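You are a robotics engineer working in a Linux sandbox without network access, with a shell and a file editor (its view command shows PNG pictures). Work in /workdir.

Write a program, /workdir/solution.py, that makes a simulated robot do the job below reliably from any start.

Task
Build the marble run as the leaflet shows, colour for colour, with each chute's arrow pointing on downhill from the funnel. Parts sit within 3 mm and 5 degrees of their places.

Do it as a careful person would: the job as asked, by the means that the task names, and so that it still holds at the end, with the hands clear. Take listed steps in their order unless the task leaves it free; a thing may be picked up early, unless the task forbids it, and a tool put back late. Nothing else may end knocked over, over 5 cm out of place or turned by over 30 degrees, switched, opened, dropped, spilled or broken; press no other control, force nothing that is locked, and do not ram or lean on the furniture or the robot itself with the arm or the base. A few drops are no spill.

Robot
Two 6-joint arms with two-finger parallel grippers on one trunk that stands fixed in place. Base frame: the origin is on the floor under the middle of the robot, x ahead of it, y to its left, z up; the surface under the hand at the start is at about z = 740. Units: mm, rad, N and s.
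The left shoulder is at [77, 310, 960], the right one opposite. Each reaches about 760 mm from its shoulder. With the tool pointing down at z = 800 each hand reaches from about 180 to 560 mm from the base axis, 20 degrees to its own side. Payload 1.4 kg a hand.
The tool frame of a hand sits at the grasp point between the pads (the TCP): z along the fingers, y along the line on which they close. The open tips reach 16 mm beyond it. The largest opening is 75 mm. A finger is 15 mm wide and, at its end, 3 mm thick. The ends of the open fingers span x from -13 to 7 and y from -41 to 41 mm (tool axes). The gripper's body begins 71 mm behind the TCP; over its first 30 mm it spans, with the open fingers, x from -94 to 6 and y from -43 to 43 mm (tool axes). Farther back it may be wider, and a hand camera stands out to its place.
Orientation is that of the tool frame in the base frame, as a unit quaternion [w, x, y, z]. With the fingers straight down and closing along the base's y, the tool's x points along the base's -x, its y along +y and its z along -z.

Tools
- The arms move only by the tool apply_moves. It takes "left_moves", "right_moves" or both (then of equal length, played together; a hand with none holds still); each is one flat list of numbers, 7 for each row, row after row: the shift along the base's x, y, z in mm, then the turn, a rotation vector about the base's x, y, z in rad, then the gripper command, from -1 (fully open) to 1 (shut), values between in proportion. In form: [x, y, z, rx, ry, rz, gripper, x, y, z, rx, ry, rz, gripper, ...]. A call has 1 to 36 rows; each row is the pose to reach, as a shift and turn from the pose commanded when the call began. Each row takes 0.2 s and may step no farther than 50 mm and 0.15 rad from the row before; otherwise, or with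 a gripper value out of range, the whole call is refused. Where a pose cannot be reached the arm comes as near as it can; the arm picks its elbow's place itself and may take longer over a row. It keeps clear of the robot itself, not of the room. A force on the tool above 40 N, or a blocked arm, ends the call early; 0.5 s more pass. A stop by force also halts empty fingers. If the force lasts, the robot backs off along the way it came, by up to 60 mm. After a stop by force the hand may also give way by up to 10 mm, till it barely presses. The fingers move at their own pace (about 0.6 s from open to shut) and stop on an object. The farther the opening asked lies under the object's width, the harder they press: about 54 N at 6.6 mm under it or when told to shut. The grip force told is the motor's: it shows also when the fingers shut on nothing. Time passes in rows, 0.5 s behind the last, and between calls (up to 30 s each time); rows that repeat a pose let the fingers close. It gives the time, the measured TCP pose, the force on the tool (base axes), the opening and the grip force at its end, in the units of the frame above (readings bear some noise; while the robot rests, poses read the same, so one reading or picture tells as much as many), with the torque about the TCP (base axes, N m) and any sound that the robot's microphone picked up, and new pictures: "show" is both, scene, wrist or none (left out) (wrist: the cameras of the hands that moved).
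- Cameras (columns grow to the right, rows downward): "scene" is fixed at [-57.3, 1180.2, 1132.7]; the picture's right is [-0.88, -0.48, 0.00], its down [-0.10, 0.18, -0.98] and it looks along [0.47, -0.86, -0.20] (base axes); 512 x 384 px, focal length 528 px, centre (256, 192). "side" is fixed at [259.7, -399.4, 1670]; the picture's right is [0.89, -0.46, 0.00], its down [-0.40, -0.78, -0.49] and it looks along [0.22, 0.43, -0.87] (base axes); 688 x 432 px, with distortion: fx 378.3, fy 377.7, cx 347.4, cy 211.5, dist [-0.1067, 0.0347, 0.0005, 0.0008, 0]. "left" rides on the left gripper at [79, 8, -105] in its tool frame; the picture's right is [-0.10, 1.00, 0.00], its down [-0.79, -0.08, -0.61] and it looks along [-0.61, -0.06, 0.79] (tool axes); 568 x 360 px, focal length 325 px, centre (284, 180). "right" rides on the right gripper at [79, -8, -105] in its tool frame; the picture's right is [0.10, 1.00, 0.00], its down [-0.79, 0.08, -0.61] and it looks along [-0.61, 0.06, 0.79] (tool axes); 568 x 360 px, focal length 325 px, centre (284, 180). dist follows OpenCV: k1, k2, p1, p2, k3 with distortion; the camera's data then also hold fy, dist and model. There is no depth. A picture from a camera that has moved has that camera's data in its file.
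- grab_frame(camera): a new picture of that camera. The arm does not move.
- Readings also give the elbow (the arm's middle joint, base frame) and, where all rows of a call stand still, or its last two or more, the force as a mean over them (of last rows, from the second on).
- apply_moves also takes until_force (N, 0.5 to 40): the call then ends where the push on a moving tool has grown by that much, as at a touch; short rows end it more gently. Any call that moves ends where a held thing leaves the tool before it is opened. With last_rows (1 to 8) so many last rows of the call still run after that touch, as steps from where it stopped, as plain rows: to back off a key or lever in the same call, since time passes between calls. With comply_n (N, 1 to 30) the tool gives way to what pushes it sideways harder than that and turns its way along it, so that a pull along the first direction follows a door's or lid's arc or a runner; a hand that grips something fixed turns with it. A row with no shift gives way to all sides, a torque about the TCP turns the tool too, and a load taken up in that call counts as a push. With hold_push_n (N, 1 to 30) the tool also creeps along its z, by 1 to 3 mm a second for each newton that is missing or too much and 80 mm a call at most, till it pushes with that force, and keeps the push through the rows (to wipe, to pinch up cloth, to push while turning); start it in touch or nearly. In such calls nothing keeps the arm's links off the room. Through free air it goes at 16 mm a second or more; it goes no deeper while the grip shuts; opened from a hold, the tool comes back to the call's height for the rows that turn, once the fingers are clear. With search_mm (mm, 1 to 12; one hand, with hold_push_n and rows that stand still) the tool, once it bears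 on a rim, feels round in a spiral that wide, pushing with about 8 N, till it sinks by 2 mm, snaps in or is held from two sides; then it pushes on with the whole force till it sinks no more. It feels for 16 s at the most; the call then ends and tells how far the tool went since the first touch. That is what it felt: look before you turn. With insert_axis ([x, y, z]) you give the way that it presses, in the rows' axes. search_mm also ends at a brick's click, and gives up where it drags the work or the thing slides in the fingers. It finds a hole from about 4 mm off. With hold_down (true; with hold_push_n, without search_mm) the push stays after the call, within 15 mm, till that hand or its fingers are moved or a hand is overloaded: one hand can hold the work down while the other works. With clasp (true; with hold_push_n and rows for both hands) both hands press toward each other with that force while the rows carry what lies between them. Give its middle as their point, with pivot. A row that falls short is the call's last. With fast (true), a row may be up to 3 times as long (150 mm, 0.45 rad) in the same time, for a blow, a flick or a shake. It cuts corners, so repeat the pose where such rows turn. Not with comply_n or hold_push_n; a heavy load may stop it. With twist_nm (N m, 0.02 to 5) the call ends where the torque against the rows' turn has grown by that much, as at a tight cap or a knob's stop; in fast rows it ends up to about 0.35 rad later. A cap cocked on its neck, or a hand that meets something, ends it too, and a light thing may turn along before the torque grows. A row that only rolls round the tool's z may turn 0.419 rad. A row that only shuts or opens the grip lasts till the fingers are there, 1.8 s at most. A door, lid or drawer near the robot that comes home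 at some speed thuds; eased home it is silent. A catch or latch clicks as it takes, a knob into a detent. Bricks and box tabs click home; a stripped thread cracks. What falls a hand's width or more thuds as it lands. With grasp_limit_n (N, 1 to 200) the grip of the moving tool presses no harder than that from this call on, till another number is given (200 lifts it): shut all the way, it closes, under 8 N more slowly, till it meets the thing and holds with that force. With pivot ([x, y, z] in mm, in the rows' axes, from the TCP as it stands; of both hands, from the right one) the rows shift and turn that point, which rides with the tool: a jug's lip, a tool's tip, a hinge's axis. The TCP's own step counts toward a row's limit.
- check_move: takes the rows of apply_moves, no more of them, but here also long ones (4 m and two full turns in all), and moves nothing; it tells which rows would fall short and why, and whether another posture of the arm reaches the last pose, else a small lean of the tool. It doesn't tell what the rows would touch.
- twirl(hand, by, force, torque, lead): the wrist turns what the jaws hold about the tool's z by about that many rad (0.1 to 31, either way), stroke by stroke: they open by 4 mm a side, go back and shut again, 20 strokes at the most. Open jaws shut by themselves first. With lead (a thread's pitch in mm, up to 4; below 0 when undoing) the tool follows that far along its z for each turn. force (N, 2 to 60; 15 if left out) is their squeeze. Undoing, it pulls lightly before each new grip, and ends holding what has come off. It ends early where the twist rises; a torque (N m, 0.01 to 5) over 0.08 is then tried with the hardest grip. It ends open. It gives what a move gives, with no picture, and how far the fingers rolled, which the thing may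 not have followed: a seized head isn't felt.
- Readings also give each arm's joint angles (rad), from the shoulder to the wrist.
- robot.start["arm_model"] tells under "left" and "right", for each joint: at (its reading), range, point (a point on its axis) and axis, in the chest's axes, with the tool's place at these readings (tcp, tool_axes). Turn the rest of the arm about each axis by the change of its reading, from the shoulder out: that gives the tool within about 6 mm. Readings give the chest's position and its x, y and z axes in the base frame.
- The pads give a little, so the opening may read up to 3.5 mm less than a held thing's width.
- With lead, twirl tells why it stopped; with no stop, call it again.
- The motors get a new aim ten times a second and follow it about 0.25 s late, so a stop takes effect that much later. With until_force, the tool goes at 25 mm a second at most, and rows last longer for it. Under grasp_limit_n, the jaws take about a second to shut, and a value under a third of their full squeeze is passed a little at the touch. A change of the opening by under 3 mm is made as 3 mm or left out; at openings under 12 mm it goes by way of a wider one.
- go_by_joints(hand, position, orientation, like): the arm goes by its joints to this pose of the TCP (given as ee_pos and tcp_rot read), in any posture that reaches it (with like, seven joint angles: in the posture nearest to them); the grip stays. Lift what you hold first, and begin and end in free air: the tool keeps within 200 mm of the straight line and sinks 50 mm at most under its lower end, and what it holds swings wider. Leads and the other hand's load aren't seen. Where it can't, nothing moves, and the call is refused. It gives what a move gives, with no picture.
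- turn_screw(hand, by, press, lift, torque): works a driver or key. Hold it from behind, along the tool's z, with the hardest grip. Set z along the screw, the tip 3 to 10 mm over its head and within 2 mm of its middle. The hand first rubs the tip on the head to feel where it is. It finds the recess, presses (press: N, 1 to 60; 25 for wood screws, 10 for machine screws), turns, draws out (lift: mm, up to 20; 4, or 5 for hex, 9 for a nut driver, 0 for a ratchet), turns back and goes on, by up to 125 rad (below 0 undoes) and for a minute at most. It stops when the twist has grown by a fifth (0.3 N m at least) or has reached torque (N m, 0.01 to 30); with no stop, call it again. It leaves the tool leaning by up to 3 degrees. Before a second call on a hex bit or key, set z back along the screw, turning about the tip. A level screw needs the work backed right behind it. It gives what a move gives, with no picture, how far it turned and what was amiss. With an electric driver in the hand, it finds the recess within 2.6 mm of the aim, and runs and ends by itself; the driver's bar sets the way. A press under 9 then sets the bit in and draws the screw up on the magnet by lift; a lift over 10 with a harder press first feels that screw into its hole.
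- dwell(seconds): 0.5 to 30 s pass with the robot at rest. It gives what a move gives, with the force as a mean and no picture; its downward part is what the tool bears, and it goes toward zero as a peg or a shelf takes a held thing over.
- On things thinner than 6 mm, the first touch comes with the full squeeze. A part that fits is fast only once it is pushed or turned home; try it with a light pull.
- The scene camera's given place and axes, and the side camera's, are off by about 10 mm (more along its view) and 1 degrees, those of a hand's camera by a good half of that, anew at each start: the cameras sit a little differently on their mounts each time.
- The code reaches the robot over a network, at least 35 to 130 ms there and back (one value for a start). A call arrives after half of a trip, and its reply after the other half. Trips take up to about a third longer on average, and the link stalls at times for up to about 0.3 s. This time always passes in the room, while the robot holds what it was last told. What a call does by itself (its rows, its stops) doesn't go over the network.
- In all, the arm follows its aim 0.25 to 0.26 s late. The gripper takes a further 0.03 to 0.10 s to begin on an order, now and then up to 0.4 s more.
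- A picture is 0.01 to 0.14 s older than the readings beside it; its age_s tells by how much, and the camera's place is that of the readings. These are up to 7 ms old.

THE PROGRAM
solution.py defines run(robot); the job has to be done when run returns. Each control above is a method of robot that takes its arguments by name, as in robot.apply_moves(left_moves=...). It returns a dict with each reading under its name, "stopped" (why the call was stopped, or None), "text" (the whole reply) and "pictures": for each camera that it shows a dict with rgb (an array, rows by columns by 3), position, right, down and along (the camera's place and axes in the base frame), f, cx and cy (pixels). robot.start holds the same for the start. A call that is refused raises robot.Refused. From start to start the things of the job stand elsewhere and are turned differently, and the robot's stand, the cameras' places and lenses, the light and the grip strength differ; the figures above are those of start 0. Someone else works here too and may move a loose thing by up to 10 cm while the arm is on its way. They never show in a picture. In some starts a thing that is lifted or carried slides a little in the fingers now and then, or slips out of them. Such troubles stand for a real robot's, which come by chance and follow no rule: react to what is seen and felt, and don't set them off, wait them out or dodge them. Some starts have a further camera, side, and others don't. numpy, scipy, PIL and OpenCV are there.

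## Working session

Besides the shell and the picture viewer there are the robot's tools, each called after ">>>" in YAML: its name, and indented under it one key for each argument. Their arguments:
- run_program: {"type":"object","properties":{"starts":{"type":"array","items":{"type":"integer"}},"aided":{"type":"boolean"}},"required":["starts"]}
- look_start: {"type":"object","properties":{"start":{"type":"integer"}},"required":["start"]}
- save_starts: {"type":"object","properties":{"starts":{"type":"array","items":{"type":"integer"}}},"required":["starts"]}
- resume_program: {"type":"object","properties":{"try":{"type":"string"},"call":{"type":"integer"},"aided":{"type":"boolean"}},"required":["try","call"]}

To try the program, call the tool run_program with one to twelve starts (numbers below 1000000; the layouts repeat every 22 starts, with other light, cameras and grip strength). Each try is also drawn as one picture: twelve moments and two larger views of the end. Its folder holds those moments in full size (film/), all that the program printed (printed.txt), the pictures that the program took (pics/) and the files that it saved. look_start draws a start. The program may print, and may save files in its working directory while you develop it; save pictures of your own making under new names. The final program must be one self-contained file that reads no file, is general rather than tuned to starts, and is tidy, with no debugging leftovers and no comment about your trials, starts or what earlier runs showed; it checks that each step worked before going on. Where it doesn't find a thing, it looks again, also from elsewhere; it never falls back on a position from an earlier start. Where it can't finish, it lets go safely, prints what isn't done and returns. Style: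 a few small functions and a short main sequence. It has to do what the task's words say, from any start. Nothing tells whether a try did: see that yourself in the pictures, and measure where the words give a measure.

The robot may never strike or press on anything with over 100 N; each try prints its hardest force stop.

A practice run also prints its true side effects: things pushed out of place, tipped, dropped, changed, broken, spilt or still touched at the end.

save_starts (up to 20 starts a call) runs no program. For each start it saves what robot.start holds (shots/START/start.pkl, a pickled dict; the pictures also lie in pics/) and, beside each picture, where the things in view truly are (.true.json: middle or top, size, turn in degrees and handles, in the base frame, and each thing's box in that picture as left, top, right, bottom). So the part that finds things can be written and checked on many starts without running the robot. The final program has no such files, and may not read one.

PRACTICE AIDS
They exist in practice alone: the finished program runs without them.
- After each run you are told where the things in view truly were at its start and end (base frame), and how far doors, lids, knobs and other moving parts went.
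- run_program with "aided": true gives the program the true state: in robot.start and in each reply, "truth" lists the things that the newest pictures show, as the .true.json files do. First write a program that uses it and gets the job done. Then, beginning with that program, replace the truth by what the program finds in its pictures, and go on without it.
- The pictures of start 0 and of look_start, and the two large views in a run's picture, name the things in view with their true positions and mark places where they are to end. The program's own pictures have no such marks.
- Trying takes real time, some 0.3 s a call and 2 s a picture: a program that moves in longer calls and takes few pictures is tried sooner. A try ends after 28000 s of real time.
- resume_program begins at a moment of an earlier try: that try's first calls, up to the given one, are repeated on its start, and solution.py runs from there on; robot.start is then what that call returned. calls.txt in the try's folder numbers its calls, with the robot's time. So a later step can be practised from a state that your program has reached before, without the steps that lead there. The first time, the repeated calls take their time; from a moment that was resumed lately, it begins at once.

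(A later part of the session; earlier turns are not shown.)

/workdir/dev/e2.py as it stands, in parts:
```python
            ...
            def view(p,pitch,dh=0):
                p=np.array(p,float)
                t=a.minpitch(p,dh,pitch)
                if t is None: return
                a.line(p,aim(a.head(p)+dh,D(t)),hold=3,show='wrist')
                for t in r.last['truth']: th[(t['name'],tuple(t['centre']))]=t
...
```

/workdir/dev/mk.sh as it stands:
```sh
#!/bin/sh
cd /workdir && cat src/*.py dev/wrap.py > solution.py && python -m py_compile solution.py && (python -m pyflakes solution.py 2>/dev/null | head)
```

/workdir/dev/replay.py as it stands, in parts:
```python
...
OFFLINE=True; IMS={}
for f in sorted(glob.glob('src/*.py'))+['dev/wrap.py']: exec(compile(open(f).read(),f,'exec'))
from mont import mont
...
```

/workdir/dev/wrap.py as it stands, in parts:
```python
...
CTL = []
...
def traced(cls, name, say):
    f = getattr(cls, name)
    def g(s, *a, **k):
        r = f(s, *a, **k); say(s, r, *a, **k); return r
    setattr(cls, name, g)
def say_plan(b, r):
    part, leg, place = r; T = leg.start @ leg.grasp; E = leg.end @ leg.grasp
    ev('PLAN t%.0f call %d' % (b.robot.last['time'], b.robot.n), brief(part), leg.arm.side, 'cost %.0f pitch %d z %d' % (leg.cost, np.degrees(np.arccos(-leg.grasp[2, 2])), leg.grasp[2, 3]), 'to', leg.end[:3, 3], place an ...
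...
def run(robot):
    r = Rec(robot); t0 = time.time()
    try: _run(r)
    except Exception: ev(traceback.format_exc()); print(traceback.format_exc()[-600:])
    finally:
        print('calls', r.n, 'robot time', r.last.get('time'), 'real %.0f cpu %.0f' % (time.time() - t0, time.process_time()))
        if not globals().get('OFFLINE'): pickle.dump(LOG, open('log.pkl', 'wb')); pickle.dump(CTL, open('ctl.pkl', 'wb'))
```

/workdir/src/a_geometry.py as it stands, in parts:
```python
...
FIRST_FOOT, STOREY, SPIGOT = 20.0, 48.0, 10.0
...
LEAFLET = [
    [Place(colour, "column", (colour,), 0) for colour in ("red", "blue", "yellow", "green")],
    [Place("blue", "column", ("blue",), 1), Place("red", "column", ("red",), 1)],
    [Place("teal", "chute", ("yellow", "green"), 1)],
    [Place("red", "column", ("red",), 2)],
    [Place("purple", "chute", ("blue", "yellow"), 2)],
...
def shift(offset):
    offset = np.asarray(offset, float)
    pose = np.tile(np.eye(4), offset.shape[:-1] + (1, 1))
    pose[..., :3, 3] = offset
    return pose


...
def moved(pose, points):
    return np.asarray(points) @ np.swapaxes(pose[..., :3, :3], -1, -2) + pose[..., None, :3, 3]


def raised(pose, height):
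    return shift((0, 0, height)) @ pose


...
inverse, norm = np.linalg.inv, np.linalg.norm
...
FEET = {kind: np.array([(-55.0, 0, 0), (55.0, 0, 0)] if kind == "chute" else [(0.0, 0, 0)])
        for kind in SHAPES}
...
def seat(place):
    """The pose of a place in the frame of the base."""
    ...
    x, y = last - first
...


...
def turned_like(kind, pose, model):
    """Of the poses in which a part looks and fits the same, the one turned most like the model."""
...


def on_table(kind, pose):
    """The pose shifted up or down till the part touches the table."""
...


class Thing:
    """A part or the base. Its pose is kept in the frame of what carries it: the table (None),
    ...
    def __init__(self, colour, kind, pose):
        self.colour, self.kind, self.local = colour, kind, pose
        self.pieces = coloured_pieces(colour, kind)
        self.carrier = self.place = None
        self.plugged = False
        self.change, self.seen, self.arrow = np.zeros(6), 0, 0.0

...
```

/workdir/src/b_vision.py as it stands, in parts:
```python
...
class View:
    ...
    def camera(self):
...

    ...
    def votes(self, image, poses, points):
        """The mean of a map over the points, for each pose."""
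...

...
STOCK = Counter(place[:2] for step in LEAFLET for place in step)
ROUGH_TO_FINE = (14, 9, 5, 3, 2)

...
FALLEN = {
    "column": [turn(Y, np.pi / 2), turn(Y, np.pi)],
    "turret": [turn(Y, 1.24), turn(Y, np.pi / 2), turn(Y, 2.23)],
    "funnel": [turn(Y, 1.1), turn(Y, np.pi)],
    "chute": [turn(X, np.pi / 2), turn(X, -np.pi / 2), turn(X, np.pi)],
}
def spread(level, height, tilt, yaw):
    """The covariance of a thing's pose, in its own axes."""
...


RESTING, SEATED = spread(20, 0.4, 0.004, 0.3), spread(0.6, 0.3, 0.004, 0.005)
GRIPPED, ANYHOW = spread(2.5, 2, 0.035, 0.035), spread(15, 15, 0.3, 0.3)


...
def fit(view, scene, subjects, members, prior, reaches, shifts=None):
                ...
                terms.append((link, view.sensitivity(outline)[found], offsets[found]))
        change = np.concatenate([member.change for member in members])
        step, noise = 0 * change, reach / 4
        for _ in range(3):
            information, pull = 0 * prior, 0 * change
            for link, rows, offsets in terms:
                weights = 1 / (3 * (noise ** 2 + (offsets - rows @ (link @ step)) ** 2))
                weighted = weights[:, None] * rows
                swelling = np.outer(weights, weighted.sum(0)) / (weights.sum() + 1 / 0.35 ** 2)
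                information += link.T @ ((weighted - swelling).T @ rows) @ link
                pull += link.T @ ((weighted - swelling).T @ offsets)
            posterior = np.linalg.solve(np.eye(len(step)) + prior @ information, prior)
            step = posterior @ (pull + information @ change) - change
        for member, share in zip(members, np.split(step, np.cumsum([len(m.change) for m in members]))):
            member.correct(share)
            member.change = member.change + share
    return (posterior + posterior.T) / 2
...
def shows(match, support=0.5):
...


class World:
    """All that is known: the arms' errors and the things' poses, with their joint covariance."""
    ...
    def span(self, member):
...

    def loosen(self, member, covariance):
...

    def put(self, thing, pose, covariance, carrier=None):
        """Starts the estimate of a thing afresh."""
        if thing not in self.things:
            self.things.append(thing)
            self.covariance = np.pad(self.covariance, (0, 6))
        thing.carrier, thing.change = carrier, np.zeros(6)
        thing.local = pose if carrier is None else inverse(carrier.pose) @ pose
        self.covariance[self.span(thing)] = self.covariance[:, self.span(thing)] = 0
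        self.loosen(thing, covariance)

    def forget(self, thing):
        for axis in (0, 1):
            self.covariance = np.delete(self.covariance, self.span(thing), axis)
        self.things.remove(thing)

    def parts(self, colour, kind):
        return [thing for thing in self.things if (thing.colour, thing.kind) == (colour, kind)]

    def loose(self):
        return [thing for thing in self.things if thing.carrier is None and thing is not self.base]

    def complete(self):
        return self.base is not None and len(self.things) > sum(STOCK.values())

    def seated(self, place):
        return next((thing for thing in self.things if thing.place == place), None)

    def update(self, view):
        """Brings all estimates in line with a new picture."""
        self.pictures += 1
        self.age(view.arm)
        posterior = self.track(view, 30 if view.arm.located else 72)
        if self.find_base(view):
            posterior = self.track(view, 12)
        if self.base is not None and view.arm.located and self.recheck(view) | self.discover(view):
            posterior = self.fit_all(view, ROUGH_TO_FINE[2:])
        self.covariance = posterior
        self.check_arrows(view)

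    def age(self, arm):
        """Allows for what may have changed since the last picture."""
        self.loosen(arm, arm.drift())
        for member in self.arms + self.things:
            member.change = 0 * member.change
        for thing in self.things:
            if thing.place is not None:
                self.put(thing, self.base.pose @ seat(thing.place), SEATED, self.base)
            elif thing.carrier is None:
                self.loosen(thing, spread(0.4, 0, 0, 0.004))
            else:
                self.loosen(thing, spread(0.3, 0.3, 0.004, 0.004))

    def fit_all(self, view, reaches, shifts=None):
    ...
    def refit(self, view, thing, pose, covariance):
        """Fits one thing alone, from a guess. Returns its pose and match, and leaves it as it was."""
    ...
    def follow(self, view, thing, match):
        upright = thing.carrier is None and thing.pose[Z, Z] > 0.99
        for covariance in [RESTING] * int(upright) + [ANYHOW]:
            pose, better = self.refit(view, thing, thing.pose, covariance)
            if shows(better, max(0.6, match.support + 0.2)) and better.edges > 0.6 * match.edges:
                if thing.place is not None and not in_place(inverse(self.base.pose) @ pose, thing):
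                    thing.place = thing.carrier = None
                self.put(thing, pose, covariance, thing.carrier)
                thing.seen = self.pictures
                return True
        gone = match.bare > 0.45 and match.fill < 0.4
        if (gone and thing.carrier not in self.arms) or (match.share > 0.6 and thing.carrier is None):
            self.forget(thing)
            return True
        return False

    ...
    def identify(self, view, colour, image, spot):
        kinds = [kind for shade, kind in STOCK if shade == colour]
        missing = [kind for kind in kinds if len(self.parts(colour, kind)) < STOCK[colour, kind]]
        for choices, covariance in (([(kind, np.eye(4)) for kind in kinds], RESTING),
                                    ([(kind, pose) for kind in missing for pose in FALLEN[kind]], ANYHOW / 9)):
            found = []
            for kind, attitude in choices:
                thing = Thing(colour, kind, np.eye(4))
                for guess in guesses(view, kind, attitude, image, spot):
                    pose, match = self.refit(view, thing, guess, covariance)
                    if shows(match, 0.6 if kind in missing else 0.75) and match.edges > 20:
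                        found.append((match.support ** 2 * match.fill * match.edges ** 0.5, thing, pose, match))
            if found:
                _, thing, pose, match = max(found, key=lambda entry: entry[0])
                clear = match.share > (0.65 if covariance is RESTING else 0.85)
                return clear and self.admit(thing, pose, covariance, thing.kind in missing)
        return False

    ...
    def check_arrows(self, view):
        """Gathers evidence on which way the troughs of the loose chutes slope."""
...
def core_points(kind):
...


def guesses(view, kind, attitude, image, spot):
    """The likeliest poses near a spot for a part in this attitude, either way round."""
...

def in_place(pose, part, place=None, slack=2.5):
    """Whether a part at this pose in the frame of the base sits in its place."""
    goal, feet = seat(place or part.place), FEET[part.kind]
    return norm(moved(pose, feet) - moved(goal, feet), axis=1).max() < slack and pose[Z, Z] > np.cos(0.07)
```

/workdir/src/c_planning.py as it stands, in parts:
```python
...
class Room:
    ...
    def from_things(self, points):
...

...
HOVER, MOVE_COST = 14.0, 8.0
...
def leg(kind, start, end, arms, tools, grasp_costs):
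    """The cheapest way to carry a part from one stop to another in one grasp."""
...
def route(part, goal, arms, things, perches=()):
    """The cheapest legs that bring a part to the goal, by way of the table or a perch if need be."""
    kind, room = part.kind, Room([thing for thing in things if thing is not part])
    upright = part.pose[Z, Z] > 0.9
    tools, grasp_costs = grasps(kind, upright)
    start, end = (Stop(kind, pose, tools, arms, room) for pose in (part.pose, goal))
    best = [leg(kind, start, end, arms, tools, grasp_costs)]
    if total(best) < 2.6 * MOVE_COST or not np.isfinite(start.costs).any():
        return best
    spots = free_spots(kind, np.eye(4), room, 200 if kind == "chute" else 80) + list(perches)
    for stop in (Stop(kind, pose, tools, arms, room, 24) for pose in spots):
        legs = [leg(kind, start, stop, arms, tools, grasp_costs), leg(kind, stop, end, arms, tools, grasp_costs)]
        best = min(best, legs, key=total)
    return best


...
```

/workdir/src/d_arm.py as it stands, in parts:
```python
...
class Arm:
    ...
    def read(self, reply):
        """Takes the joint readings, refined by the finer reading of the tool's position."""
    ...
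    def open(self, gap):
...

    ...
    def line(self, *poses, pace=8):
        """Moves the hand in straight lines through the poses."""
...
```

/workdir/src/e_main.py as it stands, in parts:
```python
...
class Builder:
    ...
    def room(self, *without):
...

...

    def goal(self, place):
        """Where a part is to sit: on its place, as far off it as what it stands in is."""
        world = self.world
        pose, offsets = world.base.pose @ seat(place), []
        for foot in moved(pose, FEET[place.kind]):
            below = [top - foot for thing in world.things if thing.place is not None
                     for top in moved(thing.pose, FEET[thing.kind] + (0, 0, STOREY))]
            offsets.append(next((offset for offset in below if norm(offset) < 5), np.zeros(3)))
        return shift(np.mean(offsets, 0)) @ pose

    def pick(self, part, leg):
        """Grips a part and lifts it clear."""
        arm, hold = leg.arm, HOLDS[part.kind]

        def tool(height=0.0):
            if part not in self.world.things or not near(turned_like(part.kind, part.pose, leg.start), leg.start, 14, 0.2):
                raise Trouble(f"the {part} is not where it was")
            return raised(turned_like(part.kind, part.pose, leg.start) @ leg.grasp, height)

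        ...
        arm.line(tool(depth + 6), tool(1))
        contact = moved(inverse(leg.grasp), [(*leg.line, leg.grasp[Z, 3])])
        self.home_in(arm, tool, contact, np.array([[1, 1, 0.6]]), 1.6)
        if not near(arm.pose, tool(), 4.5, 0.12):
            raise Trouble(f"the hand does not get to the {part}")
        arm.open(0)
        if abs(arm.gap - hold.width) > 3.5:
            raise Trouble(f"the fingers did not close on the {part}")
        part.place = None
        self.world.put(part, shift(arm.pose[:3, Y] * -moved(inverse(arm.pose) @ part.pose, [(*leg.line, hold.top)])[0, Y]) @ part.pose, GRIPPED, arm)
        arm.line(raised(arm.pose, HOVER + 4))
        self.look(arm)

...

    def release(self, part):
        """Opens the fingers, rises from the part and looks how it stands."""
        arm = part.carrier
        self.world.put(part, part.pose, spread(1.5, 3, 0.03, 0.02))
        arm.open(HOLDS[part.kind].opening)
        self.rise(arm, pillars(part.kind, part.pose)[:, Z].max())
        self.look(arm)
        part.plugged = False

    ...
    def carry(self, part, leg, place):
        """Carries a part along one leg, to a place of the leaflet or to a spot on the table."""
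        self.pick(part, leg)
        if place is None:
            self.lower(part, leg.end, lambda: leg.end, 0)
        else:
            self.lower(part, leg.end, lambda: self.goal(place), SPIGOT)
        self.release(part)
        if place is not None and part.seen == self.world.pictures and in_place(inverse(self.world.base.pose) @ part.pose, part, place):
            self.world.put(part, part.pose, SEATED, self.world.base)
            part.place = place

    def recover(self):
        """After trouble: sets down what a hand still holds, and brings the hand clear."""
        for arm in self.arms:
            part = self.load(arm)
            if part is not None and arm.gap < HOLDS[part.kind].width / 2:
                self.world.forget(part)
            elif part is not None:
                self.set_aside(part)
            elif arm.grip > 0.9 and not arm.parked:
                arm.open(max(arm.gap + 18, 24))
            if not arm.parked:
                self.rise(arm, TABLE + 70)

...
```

View /workdir/tmp/a.png

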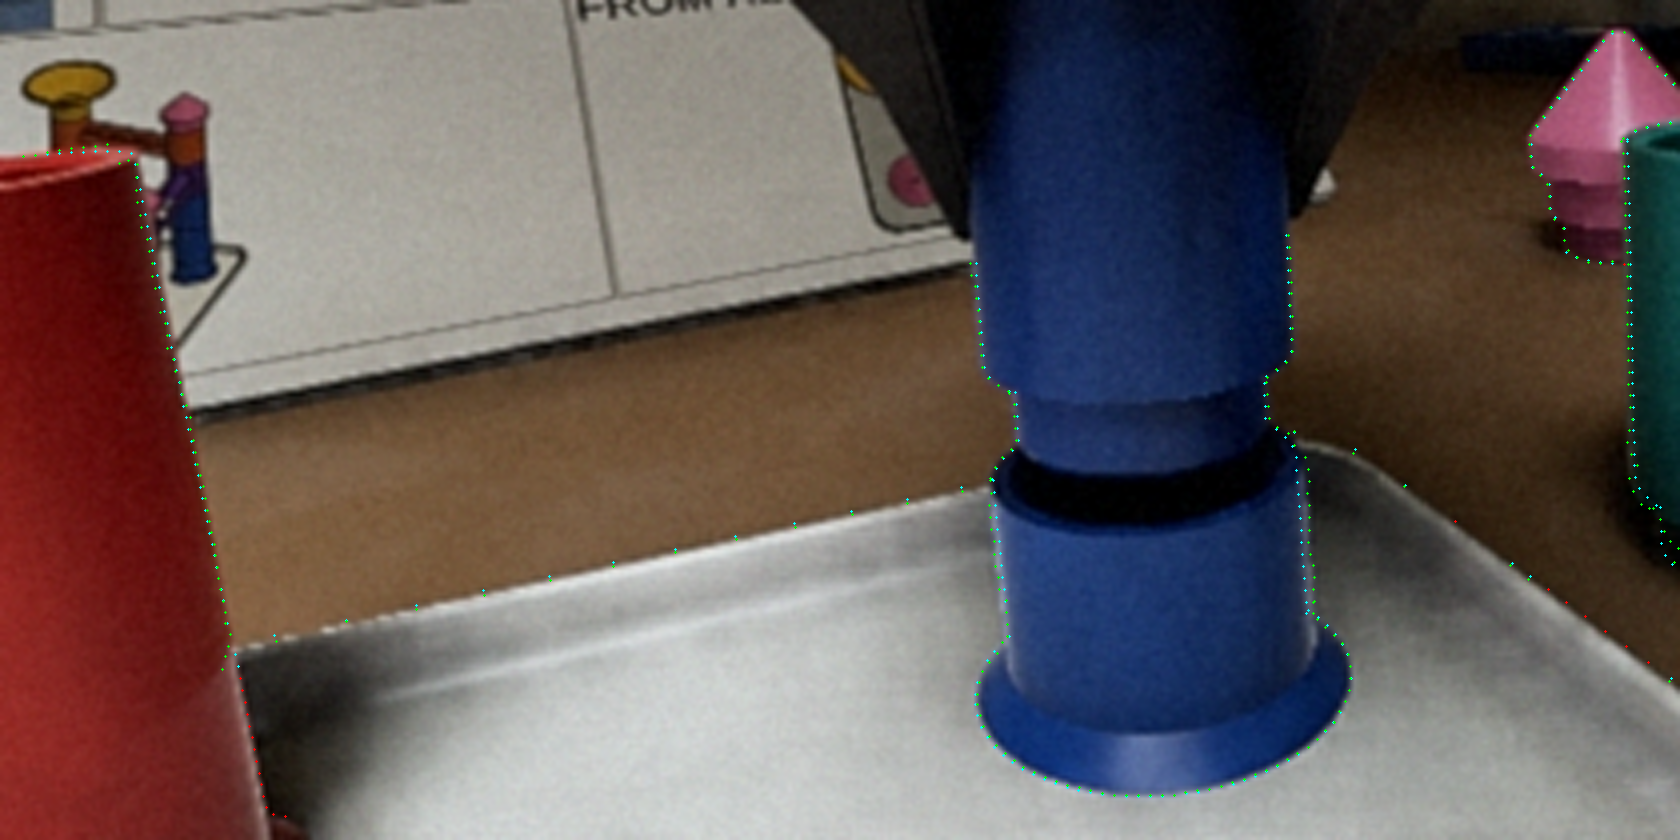

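```bash
cd /workdir && export OPENBLAS_NUM_THREADS=1; python - <<'E'
p='src/a_geometry.py'; s=open(p).read()
s=s.replace('''        self.carrier = self.place = None
''','''        self.carrier = self.place = self.held = None
''')
open(p,'w').write(s)
p='src/b_vision.py'; s=open(p).read()
s=s.replace('''GRIPPED, ANYHOW = spread(2.5, 2, 0.035, 0.035), spread(15, 15, 0.3, 0.3)
''','''RELEASED, ANYHOW = spread(0.8, 3, 0.03, 0.01), spread(15, 15, 0.3, 0.3)


def in_fingers(thing):
    """The covariance of a held part: it may sag and swing, but hardly moves toward the camera."""
    axes, contact = thing.local[:3, :3].T, inverse(thing.local)[:3, 3]
    turning = 0.06 if thing.kind == "funnel" else 0.025
    shifts = [0.4 * axes[:, X], 1.5 * axes[:, Y], 0.4 * axes[:, Z], (0, 0, 1.5)]
    turns = [turning * axes[:, X], (0.008 if thing.kind in ("column", "turret") else 0.03) * axes[:, Y], turning * axes[:, Z]]
    modes = np.array([(*way, 0, 0, 0) for way in shifts] + [(*np.cross(contact, axis), *axis) for axis in turns])
    return modes.T @ modes
''')
s=s.replace('''        thing.carrier, thing.change = carrier, np.zeros(6)
        thing.local = pose if carrier is None else inverse(carrier.pose) @ pose
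        self.covariance[self.span(thing)] = self.covariance[:, self.span(thing)] = 0
        self.loosen(thing, covariance)
''','''        thing.carrier, thing.change = carrier, np.zeros(6)
        thing.local = thing.held = pose if carrier is None else inverse(carrier.pose) @ pose
        self.covariance[self.span(thing)] = self.covariance[:, self.span(thing)] = 0
        self.loosen(thing, covariance)

    def take(self, part, arm, line):
        """The fingers have closed on a part and have pushed this line of it to their middle."""
        aside = moved(inverse(arm.pose) @ part.pose, [(*line, 40)])[0, Y]
        part.place = None
        self.put(part, shift(-aside * arm.pose[:3, Y]) @ part.pose, ANYHOW, arm)

    def let_go(self, part, place):
        pose = part.pose if place is None else turned_like(part.kind, self.goal(place), part.pose)
        self.put(part, on_table(part.kind, pose) if place is None else pose, RELEASED)

    def goal(self, place):
        """Where a part is to sit: on its place, as far off it as what it stands in is."""
        pose, offsets = self.base.pose @ seat(place), []
        for foot in moved(pose, FEET[place.kind]):
            below = [top - foot for thing in self.things if thing.place is not None
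                     for top in moved(thing.pose, FEET[thing.kind] + (0, 0, STOREY))]
            offsets.append(next((offset for offset in below if norm(offset) < 5), np.zeros(3)))
        return shift(np.mean(offsets, 0)) @ pose

    def empty_places(self, colour, kind):
        return [place for step in LEAFLET for place in step
                if place[:2] == (colour, kind) and self.seated(place) is None]

    def adopt(self):
        """Counts the parts that are seen to sit in a place as built in."""
        for part in self.loose():
            for place in self.empty_places(part.colour, part.kind):
                if part.seen == self.pictures and in_place(part.pose, self.goal(place), part.kind):
                    self.put(part, part.pose, SEATED, self.base)
                    part.place, part.plugged = place, False
''')
s=s.replace('''        self.check_arrows(view)

''','''        self.check_arrows(view)
        self.adopt()

''',1)
s=s.replace('''                self.loosen(thing, spread(0.3, 0.3, 0.004, 0.004))
''','''                self.put(thing, thing.carrier.pose @ thing.held, in_fingers(thing), thing.carrier)
''')
s=s.replace("not in_place(inverse(self.base.pose) @ pose, thing):","not in_place(pose, self.goal(thing.place), thing.kind):")
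s=s[:s.index("def in_place(")]+'''def in_place(pose, goal, kind):
    """Whether a part at this pose has gone all the way down into its place."""
    off = moved(inverse(goal) @ pose, FEET[kind]) - FEET[kind]
    return abs(off[:, Z]).max() < 2.2 and norm(off, axis=1).max() < 5 and pose[Z, Z] > np.cos(0.06)
'''
s=s.replace('''        for choices, covariance in (([(kind, np.eye(4)) for kind in kinds], RESTING),
                                    ([(kind, pose) for kind in missing for pose in FALLEN[kind]], ANYHOW / 9)):
            found = []
            for kind, attitude in choices:
                thing = Thing(colour, kind, np.eye(4))
                for guess in guesses(view, kind, attitude, image, spot):
                    pose, match = self.refit(view, thing, guess, covariance)
                    if shows(match, 0.6 if kind in missing else 0.75) and match.edges > 20:
                        found.append((match.support ** 2 * match.fill * match.edges ** 0.5, thing, pose, match))
''','''        standing = ((kind, pose) for kind in kinds for pose in guesses(view, kind, np.eye(4), image, spot))
        built_in = ((kind, self.goal(place)) for kind in missing for place in self.empty_places(colour, kind)
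                    if view.votes(image, self.goal(place)[None], core_points(kind))[0] > 0.3)
        lying = ((kind, pose) for kind in missing for attitude in FALLEN[kind]
                 for pose in guesses(view, kind, attitude, image, spot))
        for choices, covariance in ((standing, RESTING), (built_in, ANYHOW / 25), (lying, ANYHOW / 9)):
            found = []
            for kind, guess in choices:
                thing = Thing(colour, kind, np.eye(4))
                pose, match = self.refit(view, thing, guess, covariance)
                if shows(match, 0.6 if kind in missing else 0.75) and match.edges > 20:
                    found.append((match.support ** 2 * match.fill * match.edges ** 0.5, thing, pose, match))
''')
s=s.replace("clear = match.share > (0.65 if covariance is RESTING else 0.85)","clear = match.share > (0.85 if choices is lying else 0.65)")
s=s.replace("1 / 0.35 ** 2","1 / SWELL ** 2").replace("ROUGH_TO_FINE = (14, 9, 5, 3, 2)","ROUGH_TO_FINE, SWELL = (14, 9, 5, 3, 2), 0.6")
open(p,'w').write(s)

p='src/e_main.py'; s=open(p).read()
a=s.index("    def goal(self, place):"); b=s.index("    def pick(self")
s=s[:a]+s[b:]
s=s.replace("self.goal(","self.world.goal(")
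a=s.index("        part.place = None\n        self.world.put(part, shift("); b=s.index("        arm.line(raised(arm.pose, HOVER + 4))")
s=s[:a]+"        self.world.take(part, arm, leg.line)\n"+s[b:]
s=s.replace('''    def release(self, part):''','''    def release(self, part, place=None):''')
s=s.replace('''        self.world.put(part, part.pose, spread(1.5, 3, 0.03, 0.02))
''','''        self.world.let_go(part, place)
''')
a=s.index("        self.release(part)\n        if place is not None and part.seen"); b=s.index("    def recover(self)")
s=s[:a]+"        self.release(part, place)\n\n"+s[b:]
open(p,'w').write(s)
p='src/c_planning.py'; s=open(p).read()
s=s.replace('''    best = [leg(kind, start, end, arms, tools, grasp_costs)]
''','''    if room.from_things(moved(goal, FEET[kind] + (0, 0, SPIGOT + 8))) <= 0:
        end.costs += np.inf
    best = [leg(kind, start, end, arms, tools, grasp_costs)]
''')
open(p,'w').write(s)
p='dev/wrap.py'; s=open(p).read()
s=s.replace("def say_plan(b, r):",'''EVENTS = []
_take, _let_go = World.take, World.let_go
def take(w, part, arm, line): EVENTS.append(('take', arm.robot.n, arm.side, str(part), part.pose, line)); _take(w, part, arm, line)
def let_go(w, part, place): EVENTS.append(('let_go', part.carrier.robot.n, part.carrier.side, place and tuple(place))); _let_go(w, part, place)
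World.take, World.let_go = take, let_go
traced(World, 'update', lambda w, r, v: EVENTS.append(('look', v.arm.robot.n, v.arm.side, v.arm.mount, any(t.plugged for t in w.things))))
def say_plan(b, r):''')
s=s.replace("pickle.dump(CTL, open('ctl.pkl', 'wb'))","pickle.dump(CTL, open('ctl.pkl', 'wb')); pickle.dump(EVENTS, open('events.pkl', 'wb'))")
open(p,'w').write(s)
E
sed -i 's/TH=0/TH=0/' dev/p1.py; sh dev/mk.sh; python dev/replay.py runs/014_start0 | cut -c1-250 | grep -v move | head -40
```

```text
  look 1 (call 6) l 1.4s corr [-2.7 -4.4 -2.9] 2.1deg +white base(570,40,740) +blue column(470,-124,740) +pink turret(480,-216,739) +purple chute(550,-206,739) +yellow column(472,-295,739)
  look 2 (call 8) l 0.7s corr [-3.7 -1.4  3.3] 0.8deg +blue column(412,280,740) +green column(550,210,740) +pink turret(488,281,739) +pink turret(741,-202,739) +red column(463,398,740) +red column(478,204,739) +red column(692,-103,740) +teal chute(61
  look 3 (call 12) r 0.4s corr [-0.5 -6.3 -1.3] 1.7deg +orange chute(607,248,739)
  look 4 (call 14) r 0.2s corr [-0.7  4.1  2.5] 0.2deg
errors [-7.5 -4.6  0.4 -1.5 -0.3  1.8] [-1.2 -2.2  1.3  0.6  0.2  1.9] 14
  look 5 (call 17) r 0.3s corr [-2.3 -0.7 -1.8] 0.3deg +yellow funnel(705,281,740)
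PLAN t41 call 17 red column(690,-101,739) right cost 11 pitch 54 z 48 to [630.3  92.2 760.5] (('red',), 0) margins 0.53 0.30
  look 6 (call 20) r 0.1s corr [ 0.6  0.6 -2.1] 0.1deg
  look 7 (call 22) r 0.2s corr [-3.4  3.9  1. ] 0.3deg ?white base a16587 v0.04 f0.89 s0.53
  look 8 (call 24) r 0.1s corr [-0.   0.2 -0. ] 0.3deg
  look 9 (call 26) r 0.1s corr [-0.1 -0.2  0.1] 0.1deg
   homed 0.3 [ 0.2  0.1 -0.3]
  look 10 (call 29) r 0.1s corr [-0.6 -0.4 -1.4] 0.1deg ?red column a1619 v0.25 f0.44 s0.58 held s0.58 chg 0.1mm 0.0deg viserr [ 0.2 -0.4  1.1]
   picked gap 34.9
  look 11 (call 31) r 0.2s corr [ 2.3 -5.5 -1.6] 0.7deg ~green column(548,211,740)>green column(545,204,740) held s0.77 chg 1.0mm 0.7deg viserr [-1.1  0.7 -1.5]
  look 12 (call 33) r 0.1s corr [-0.5  0.4  0.2] 0.2deg held s0.98 chg 0.6mm 0.4deg viserr [-0.5  0.9 -1.7]
  look 13 (call 35) r 0.1s corr [-0.   0.1 -0.6] 0.2deg ?green column a3702 v0.42 f0.91 s0.53 held s0.97 chg 0.0mm 0.1deg viserr [-1.8  0.7 -0.8]
  look 14 (call 37) r 0.1s corr [-0.4 -0.1 -1.2] 0.1deg ?green column a3769 v0.42 f0.90 s0.53 held s0.97 chg 0.0mm 0.0deg viserr [-1.5  0.8 -0.9]
  look 15 (call 39) r 0.2s corr [-0.1  0.1 -0.2] 0.0deg ?green column a3784 v0.42 f0.89 s0.54 held s0.98 chg 0.1mm 0.0deg viserr [-1.8  0.8 -1.5]
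  look 16 (call 41) r 0.1s corr [-0.1 -0.   0.2] 0.1deg ?green column a3281 v0.31 f0.89 s0.52 held s0.97 chg 0.0mm 0.0deg viserr [-1.9  1.2 -1. ]
   homed 0.4 [ 0.3  0.2 -0.5]
  look 17 (call 43) r 0.2s corr [ 0.5 -0.1  2. ] 0.1deg ?green column a3326 v0.33 f0.89 s0.59 held s0.97 chg 0.2mm 0.2deg viserr [-1.7  0.9 -1. ]
  look 18 (call 46) r 0.1s corr [-0.6  1.  -1.9] 0.1deg ~red column(627,89,759)>red column(627,89,759)
   CARRIED red column(627,89,759) seated [ 0.5 -0.  -1. ]
PLAN t80 call 46 blue column(411,282,740) left cost 10 pitch 45 z 50 to [619.7 -19.5 759.7] (('blue',), 0) margins 0.39 0.46
  look 19 (call 51) l 0.2s corr [-2.3 -0.6  1.1] 0.4deg
  look 20 (call 53) l 0.2s corr [-0.8 -0.2  0.5] 0.2deg
  look 21 (call 55) l 0.2s corr [0.6 0.3 0.1] 0.2deg
calls 56 robot time 103.1 real 11 cpu 11
diverged at 57
```

>>> run_program:
  starts: [0,1,3]
  aided: true

```text
start 0: the program ran to its end; ended at 336 s after 202 calls; force stops 0; side effects: mr red2 is still touched; picture: runs/015_start0/film.png
truly, at the start (base frame, mm): marble run base middle [574.0, 42.0, 755.0], turned -95.0 degrees; red column middle [483.0, 208.0, 769.0], turned -56.0 degrees; red column middle [692.0, -102.0, 769.0], turned -77.0 degrees; red column middle [470.0, 402.0, 769.0], turned -125.0 degrees; blue column middle [470.0, -121.0, 769.0], turned -103.0 degrees; blue column middle [417.0, 285.0, 769.0], turned -98.0 degrees; yellow column middle [468.0, -290.0, 769.0], turned -98.0 degrees; green column middle [554.0, 213.0, 769.0], turned -90.0 degrees; orange chute middle [615.0, 252.0, 769.0], turned -82.0 degrees; purple chute middle [548.0, -204.0, 769.0], turned 96.0 degrees; teal chute middle [619.0, -158.0, 769.0], turned -82.0 degrees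; yellow funnel middle [713.0, 284.0, 768.0], turned -110.0 degrees; pink turret middle [478.0, -214.0, 768.0], turned -77.0 degrees; pink turret middle [493.0, 284.0, 768.0], turned -65.0 degrees; pink turret middle [740.0, -203.0, 768.0], turned -61.0 degrees
truly, at the end (base frame, mm): marble run base middle [571.0, 42.0, 755.0], turned -95.0 degrees; red column middle [483.0, 208.0, 769.0], turned -56.0 degrees; red column middle [414.0, 91.0, 786.0], turned -60.0 degrees; red column middle [470.0, 402.0, 769.0], turned -125.0 degrees; blue column middle [470.0, -121.0, 769.0], turned -103.0 degrees; blue column middle [417.0, 285.0, 769.0], turned -98.0 degrees; yellow column middle [468.0, -290.0, 769.0], turned -98.0 degrees; green column middle [554.0, 213.0, 769.0], turned -90.0 degrees; orange chute middle [615.0, 252.0, 769.0], turned -82.0 degrees; purple chute middle [548.0, -204.0, 769.0], turned 96.0 degrees; teal chute middle [619.0, -158.0, 769.0], turned -82.0 degrees; yellow funnel middle [713.0, 284.0, 768.0], turned -110.0 degrees; pink turret middle [478.0, -214.0, 768.0], turned -77.0 degrees; pink turret middle [493.0, 284.0, 768.0], turned -65.0 degrees; pink turret middle [740.0, -203.0, 768.0], turned -61.0 degrees
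Trying again: the red column can't be set down as it is held
Trying again: the red column can't be set down as it is held
Trying again: the red column can't be set down as it is held
Trying again: the red column can't be set down as it is held
Trying again: the red column can't be set down as it is held
Trying again: the red column can't be set down as it is held
Trying again: the red column can't be set down as it is held
 held

During handling of the above exception, another exception occurred:

Traceback (most recent call last):
  File "solution.py", line 1593, in run
    try: _run(r)
         ~~~~^^^
  File "solution.py", line 1499, in run
    builder.build()
    ~~~~~~~~~~~~~^^
  File "solution.py", line 1487, in build
    self.recover()
    ~~~~~~~~~~~~^^
  File "solution.py", line 1587, in recover
    if b.troubles > int(globals().get('MAXT', 6)): raise SystemError('too many troubles')
                                                   ^^^^^^^^^^^^^^^^^^^^^^^^^^^^^^^^^^^^^^
SystemError: too many troubles

calls 202 robot time 336.3 real 182 cpu 38

start 1: the program ran to its end; ended at 273 s after 125 calls; force stops 1, the hardest at 40 N; side effects: none; picture: runs/015_start1/film.png
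truly, at the start (base frame, mm): marble run base middle [603.0, 48.0, 755.0], turned -114.0 degrees; red column middle [425.0, 99.0, 769.0], turned -64.0 degrees; red column middle [737.0, -120.0, 769.0], turned -89.0 degrees; red column middle [486.0, 360.0, 769.0], turned -85.0 degrees; blue column middle [421.0, -101.0, 769.0], turned -92.0 degrees; blue column middle [465.0, 286.0, 769.0], turned -95.0 degrees; yellow column middle [489.0, -332.0, 769.0], turned -76.0 degrees; green column middle [521.0, 218.0, 769.0], turned -110.0 degrees; orange chute middle [609.0, 301.0, 769.0], turned -85.0 degrees; purple chute middle [533.0, -220.0, 769.0], turned 93.0 degrees; teal chute middle [628.0, -184.0, 769.0], turned -95.0 degrees; yellow funnel middle [730.0, 249.0, 768.0], turned -73.0 degrees; pink turret middle [456.0, -238.0, 768.0], turned -73.0 degrees; pink turret middle [541.0, 281.0, 768.0], turned -86.0 degrees; pink turret middle [733.0, -198.0, 768.0], turned -93.0 degrees
truly, at the end (base frame, mm): marble run base middle [603.0, 48.0, 755.0], turned -114.0 degrees; red column middle [425.0, 99.0, 769.0], turned -64.0 degrees; red column middle [553.0, -92.0, 769.0], turned -77.0 degrees; red column middle [486.0, 360.0, 769.0], turned -85.0 degrees; blue column middle [421.0, -101.0, 769.0], turned -92.0 degrees; blue column middle [465.0, 286.0, 769.0], turned -95.0 degrees; yellow column middle [489.0, -332.0, 769.0], turned -76.0 degrees; green column middle [521.0, 218.0, 769.0], turned -110.0 degrees; orange chute middle [609.0, 301.0, 769.0], turned -85.0 degrees; purple chute middle [530.0, -221.0, 769.0], turned 92.0 degrees; teal chute middle [630.0, -183.0, 769.0], turned -95.0 degrees; yellow funnel middle [730.0, 249.0, 768.0],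 turned -73.0 degrees; pink turret middle [456.0, -238.0, 768.0], turned -73.0 degrees; pink turret middle [541.0, 281.0, 768.0], turned -86.0 degrees; pink turret middle [733.0, -198.0, 768.0], turned -93.0 degrees
Trying again: the red column is not where it was
Trying again: the red column is not where it was
Trying again: the red column is not where it was
Trying again: the red column is not where it was
Trying again: stopped in row 26 (right hand): the force on the tool passed its limit at 40 N (the readings are from after the stop); the commanded pose is now the measured one
Trying again: the red column can't be set down as it is held
Trying again: the hand does not get to the red column
olumn

During handling of the above exception, another exception occurred:

Traceback (most recent call last):
  File "solution.py", line 1593, in run
    try: _run(r)
         ~~~~^^^
  File "solution.py", line 1499, in run
    builder.build()
    ~~~~~~~~~~~~~^^
  File "solution.py", line 1487, in build
    self.recover()
    ~~~~~~~~~~~~^^
  File "solution.py", line 1587, in recover
    if b.troubles > int(globals().get('MAXT', 6)): raise SystemError('too many troubles')
                                                   ^^^^^^^^^^^^^^^^^^^^^^^^^^^^^^^^^^^^^^
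SystemError: too many troubles

calls 125 robot time 273.1 real 134 cpu 26

start 3: the program ran to its end; ended at 1025 s after 510 calls; force stops 0; side effects: none; picture: runs/015_start3/film.png
truly, at the start (base frame, mm): marble run base middle [571.0, 51.0, 755.0], turned -91.0 degrees; red column middle [484.0, 225.0, 769.0], turned -100.0 degrees; red column middle [723.0, 21.0, 769.0], turned -65.0 degrees; red column middle [539.0, 400.0, 769.0], turned -111.0 degrees; blue column middle [499.0, -85.0, 769.0], turned -78.0 degrees; blue column middle [476.0, 289.0, 769.0], turned -106.0 degrees; yellow column middle [515.0, -310.0, 769.0], turned -68.0 degrees; green column middle [544.0, 223.0, 769.0], turned -101.0 degrees; orange chute middle [612.0, 307.0, 769.0], turned -99.0 degrees; purple chute middle [534.0, -196.0, 769.0], turned 84.0 degrees; teal chute middle [600.0, -210.0, 769.0], turned -87.0 degrees; yellow funnel middle [723.0, 270.0, 768.0], turned -76.0 degrees; pink turret middle [406.0, -162.0, 768.0], turned -94.0 degrees; pink turret middle [540.0, 290.0, 768.0], turned -90.0 degrees; pink turret middle [701.0, -218.0, 768.0], turned -92.0 degrees
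truly, at the end (base frame, mm): marble run base middle [572.0, 51.0, 755.0], turned -90.0 degrees; red column middle [627.0, 105.0, 789.0], turned -121.0 degrees; red column middle [723.0, 21.0, 769.0], turned -65.0 degrees; red column middle [539.0, 400.0, 769.0], turned -111.0 degrees; blue column middle [626.0, -5.0, 789.0], turned -57.0 degrees; blue column middle [435.0, -13.0, 769.0], turned -136.0 degrees; yellow column middle [515.0, -310.0, 769.0], turned -68.0 degrees; green column middle [517.0, 107.0, 789.0], turned -126.0 degrees; orange chute middle [612.0, 307.0, 769.0], turned -99.0 degrees; purple chute middle [534.0, -196.0, 769.0], turned 84.0 degrees; teal chute middle [600.0, -210.0, 769.0], turned -87.0 degrees; yellow funnel middle [723.0, 270.0, 768.0], turned -76.0 degrees; pink turret middle [406.0, -162.0, 768.0], turned -94.0 degrees; pink turret middle [568.0, 336.0, 768.0], turned -91.0 degrees; pink turret middle [701.0, -218.0, 768.0], turned -92.0 degrees
Trying again: the blue column does not go down
Trying again: the blue column does not go down
Trying again: the yellow column is not where it was
Trying again: no part can be brought to its place
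Trying again: no part can be brought to its place
Trying again: no part can be brought to its place
Trying again: no part can be brought to its place
place

During handling of the above exception, another exception occurred:

Traceback (most recent call last):
  File "solution.py", line 1593, in run
    try: _run(r)
         ~~~~^^^
  File "solution.py", line 1499, in run
    builder.build()
    ~~~~~~~~~~~~~^^
  File "solution.py", line 1487, in build
    self.recover()
    ~~~~~~~~~~~~^^
  File "solution.py", line 1587, in recover
    if b.troubles > int(globals().get('MAXT', 6)): raise SystemError('too many troubles')
                                                   ^^^^^^^^^^^^^^^^^^^^^^^^^^^^^^^^^^^^^^
SystemError: too many troubles

calls 510 robot time 1024.5 real 504 cpu 114
```

```bash
cd /workdir && sed -n 14,62p runs/015_start0/ev.txt | cut -c1-230; echo; sed -n 8,50p runs/015_start1/ev.txt | cut -c1-260
```

```text
PLAN t41 call 17 red column(693,-100,740) right cost 11 pitch 54 z 48 to [632.4  92.8 760.4] (('red',), 0) margins 0.56 0.33
    move 19 rows [ 229.3   77.7 -177.7] err [1.1 3.6 2.4] bend 0.66
  look 6 (call 20) r 0.1s corr [-0.7  1.8 -1.1] 0.4deg
    move 7 rows [ -4.1  -7.7 -41.6] err [-4.2 -1.9 -4.6] bend 0.73
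  look 7 (call 22) r 0.1s corr [-0.9  3.3  0.9] 0.3deg ?white base a16241 v0.03 f0.90 s0.56
    move 2 rows [ 5.8 -1.2  2.2] err [1.8 0.5 0.2] bend 0.70
  look 8 (call 24) r 0.2s corr [0.2 0.2 0.5] 0.1deg
    move 2 rows [-1.8 -0.7 -1.7] err [ 0.1 -0.3  0.8] bend 0.70
  look 9 (call 26) r 0.1s corr [ 0.2  0.1 -0.2] 0.1deg
   homed 0.7 [-0.4  0.3  0.6]
    move 3 rows [-0. -0. 18.] err [ 0.1 -0.5 -4.1] bend 0.69
  look 10 (call 29) r 0.1s corr [-0.3  0.  -1. ] 0.1deg held s0.71 chg 0.6mm 0.2deg viserr [-0.1 -1.1  0.5]
   picked gap 34.7
    move 19 rows [-58.5 192.2  39.2] err [0.7 0.6 0.8] bend 0.31
  look 11 (call 31) r 0.1s corr [ 1.3 -4.5 -2.3] 0.6deg held s0.98 chg 1.1mm 0.7deg viserr [-1.   0.6 -1.1]
    move 4 rows [ -0.9   4.  -11.9] err [-0.7 -0.6  1.9] bend 0.29
  look 12 (call 33) r 0.1s corr [ 0.3 -0.9  0.8] 0.1deg held s0.92 chg 1.0mm 0.7deg viserr [ 0.1  0.6 -0.4]
    move 2 rows [ 1.1  1.1 -3. ] err [2.3 2.3 0.7] bend 0.28
  look 13 (call 35) r 0.1s corr [ 0.2 -0.8 -0.3] 0.2deg held s0.93 chg 0.1mm 0.0deg viserr [-0.5  0.1 -0.9]
    move 2 rows [-2.  -2.  -2.5] err [-0.4 -0.2 -0.5] bend 0.28
  look 14 (call 37) r 0.1s corr [ 0.4  0.  -0.2] 0.3deg held s0.97 chg 0.1mm 0.1deg viserr [-0.3  0.4 -0.7]
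    move 2 rows [ 0.4 -0.1  2.9] err [-0.2 -0.  -5.8] bend 0.28
  look 15 (call 39) r 0.1s corr [ 0.2  0.3 -0.3] 0.2deg held s0.97 chg 0.0mm 0.2deg viserr [-0.3  1.1 -1.1]
    move 2 rows [-0.2 -0.2  6.5] err [-0.7 -0.8 -1.9] bend 0.27
  look 16 (call 41) r 0.1s corr [-0.1  0.3 -1.1] 0.1deg held s0.97 chg 0.1mm 0.2deg viserr [-0.9  2.4 -1.5]
   homed 1.3 [0.8 0.5 3. ]
    move 4 rows [  0.    0.  -12.6] err [ 0.3  0.7 -1.3] bend 0.33
  look 17 (call 43) r 0.2s corr [-1.  -1.5  2.8] 0.2deg ?yellow funnel a1608 v0.36 f0.76 s0.48 held s0.97 chg 0.2mm 0.1deg viserr [-0.3 -0.3  0.2]
    move 6 rows [ 0.   0.  29.2] err [ 0.6 -0.4  1.3] bend 0.26
  look 18 (call 46) r 0.1s corr [ 3.1  2.5 -2.4] 0.2deg ~red column(633,90,760)>red column(633,89,755)
   CARRIED red column(633,89,755) NOT SEATED [ 1.2 -2.8 -4.2]
PLAN t81 call 46 red column(633,89,755) left cost 9 pitch 38 z 51 to [636.3  90.9 760.1] (('red',), 0) margins 0.59 0.64
    move 37 rows [-326.6 -523.6  164.4] err [-0.2  0.1  1.6] bend 1.39
    move 24 rows [ 319.2 -344.8 -152.7] err [-1.7 -1.1 -1.1] bend 0.61
  look 19 (call 51) l 0.1s corr [ 0.5  1.8 -2.6] 0.3deg
    move 6 rows [  1.1  -1.1 -31.8] err [ 0.5 -0.1  2.5] bend 0.76
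  look 20 (call 53) l 0.1s corr [-0.5 -0.1  0.9] 0.2deg ?orange chute a8051 v0.09 f0.90 s0.59
    move 2 rows [-0.6 -0.1 -4.4] err [ 0.   0.1 -0.3] bend 0.78
  look 21 (call 55) l 0.2s corr [-0.3 -0.   0.4] 0.1deg
   homed 0.5 [ 0.1 -0.4 -0.4]
    move 3 rows [-0.  0. 18.] err [-1.6  0.6 -6.6] bend 0.76
  look 22 (call 58) l 0.1s corr [ 0.5 -0.3 -1.1] 0.2deg ?orange chute a8382 v0.10 f0.95 s0.54 held s0.71 chg 0.8mm 0.1deg viserr [ 0.4 -1.1 -5.4]
   picked gap 34.1
TROUBLE the red column can't be set down as it is held
    move 43 rows [-212.5    0.1   -2.7] err [-1.9  0.3 -2.7] bend 1.97
  look 23 (call 61) l 0.2s corr [ 1.4 -0.7  3. ] 0.3deg ?red column a9128 v1.00 f0.87 s0.54 held s0.54 chg 0.9mm 0.5deg viserr [-0.9  0.8 -6.6]
    move 3 rows [  0.7   0.5 -17. ] err [-0.4  0.1 -0.4] bend 1.99
  look 24 (call 63) l 0.2s corr [0.7 1.1 0.4] 0.1deg ?red column a9131 v1.00 f0.87 s0.50 held s0.50 chg 0.6mm 0.7deg viserr [-0.6  1.1 -5.6]
   homed 1.7 [ 0.1 -1.7 -0.5]

  look 3 (call 12) r 0.4s corr [-10.2 -16.   -6.3] 6.8deg +orange chute(597,294,739) ~pink turret(435,-241,739)>pink turret(441,-241,739) ~purple chute(513,-225,739)>purple chute(518,-223,739) ~teal chute(609,-191,739)>teal chute(614,-188,739) ~yellow funnel(7
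    move 16 rows [ -66.4 -235.1   27.3] err [ 0.8 -0.9 -0.9] bend 1.20
  look 4 (call 14) r 0.2s corr [-6.7 16.8  5.8] 0.7deg
errors [-13.7  -1.7  -3.2   0.7   2.3  -1.2] [-16.8   0.8  -0.5   1.3   5.4   3.5] 15
PLAN t37 call 14 red column(723,-123,739) right cost 12 pitch 58 z 48 to [663.4  72.9 760.6] (('red',), 0) margins 0.36 0.31
    move 26 rows [ 374.9  161.3 -206.8] err [ 0.4 -1.3  4. ] bend 0.52
  look 5 (call 17) r 0.3s corr [0. 0. 0.] 0.0deg ?pink turret a4074 v0.50 f0.00 s0.00 ?red column a8203 v0.50 f0.00 s0.00
    move 3 rows [ -1.9   1.2 -17.4] err [ 6.9  1.8 14.7] bend 0.50
  look 6 (call 19) r 0.2s corr [0. 0. 0.] 0.0deg ?pink turret a4697 v0.50 f0.00 s0.00 ?red column a8800 v0.50 f0.00 s0.00
TROUBLE the red column is not where it was
    move 21 rows [-264.   -54.7  184.4] err [ 0.2 -1.3 -0.9] bend 0.90
  look 7 (call 22) r 0.2s corr [ 0.9 -7.1 -8.2] 0.3deg +red column(720,-102,739)
PLAN t56 call 22 red column(720,-102,739) right cost 12 pitch 58 z 48 to [663.1  72.7 760.6] (('red',), 0) margins 0.38 0.26
    move 20 rows [ 253.    82.7 -172.5] err [-0.3  0.3 -2.6] bend 0.52
  look 8 (call 25) r 0.2s corr [  1.  -15.7   1.6] 1.6deg -pink turret(719,-200,740)
    move 7 rows [ -1.9  13.2 -39.1] err [ 0.5  0.9 -1.1] bend 0.43
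  look 9 (call 27) r 0.2s corr [0. 0. 0.] 0.0deg -red column(719,-103,739) ?teal chute a50639 v0.06 f0.79 s0.00
TROUBLE the red column is not where it was
    move 6 rows [ 0.  -0.  39.8] err [1.7 0.5 3.5] bend 0.42
    move 20 rows [-254.8  -73.8  179.1] err [-0.3 -0.4  0.1] bend 0.84
  look 10 (call 31) r 0.3s corr [-1.7 14.2 -2.7] 1.4deg +pink turret(717,-203,739) +red column(719,-104,739)
PLAN t77 call 31 red column(719,-104,739) right cost 12 pitch 59 z 47 to [664.4  70.9 760.6] (('red',), 0) margins 0.38 0.29
    move 20 rows [ 255.7   58.4 -179.5] err [-0.3 -0.3 -1.8] bend 0.56
  look 11 (call 34) r 0.3s corr [ 5.3 -6.5 -3.3] 2.6deg ?teal chute a1894 v0.00 f1.00 s0.00 ?pink turret a4488 v0.46 f0.00 s0.00
    move 6 rows [ -5.2   8.3 -35.4] err [-2.2  1.5 -3.9] bend 0.59
  look 12 (call 36) r 0.2s corr [ 0.3  0.5 -0. ] 0.4deg -red column(720,-101,739) ?teal chute a42357 v0.09 f0.93 s0.49
TROUBLE the red column is not where it was
    move 7 rows [ 0.  -0.  42.9] err [-0.3 -0.4 -3.5] bend 0.60
    move 21 rows [-252.   -76.2  183.9] err [-2.  -0.9 -3.8] bend 0.82
  look 13 (call 40) r 0.2s corr [-4.4  7.3  4.2] 2.0deg +red column(721,-100,739)
PLAN t98 call 40 red column(721,-100,739) right cost 12 pitch 59 z 47 to [662.9  73.7 760.8] (('red',), 0) margins 0.43 0.32
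    move 21 rows [ 261.4   69.7 -182.9] err [-0.2 -0.2  0.1] bend 0.59
  look 14 (call 43) r 0.3s corr [ 5.3 -4.8 -2.6] 1.6deg ?pink turret a4087 v0.38 f0.00 s0.00
    move 6 rows [ -6.2   5.1 -38.5] err [-0.2 -0.6 -2.5] bend 0.63
  look 15 (call 45) r 0.2s corr [-0.1 -0.2 -0. ] 0.1deg -red column(721,-98,739) ?teal chute a53090 v0.07 f0.92 s0.29
TROUBLE the red column is not where it was
    move 6 rows [ 0.   0.  41.4] err [-2.5  0.  -7.6] bend 0.64
    move 21 rows [-252.1  -77.4  190. ] err [-0.4 -0.7  0.7] bend 0.85
  look 16 (call 49) r 0.4s corr [-3.5  4.7  1.9] 1.3deg ?purple chute a1785 v0.23 f0.52 s0.51
    move 13 rows [-168.9  131.5   16.7] err [5.6 4.  4.3] bend 0.82
  look 17 (call 52) r 0.4s corr [  7.5 -12.5   3.5] 0.4deg -red column(410,96,739)
    move 9 rows [ 89.7 -24.4 -26.8] err [12.7  9.8 -0.9] bend 0.57
  look 18 (call 55) r 0.7s corr [-4.   5.8  0. ] 0.5deg +red column(410,96,740) -pink turret(525,278,740) ?white base a13259 v0.82 f0.57 s0.49
```

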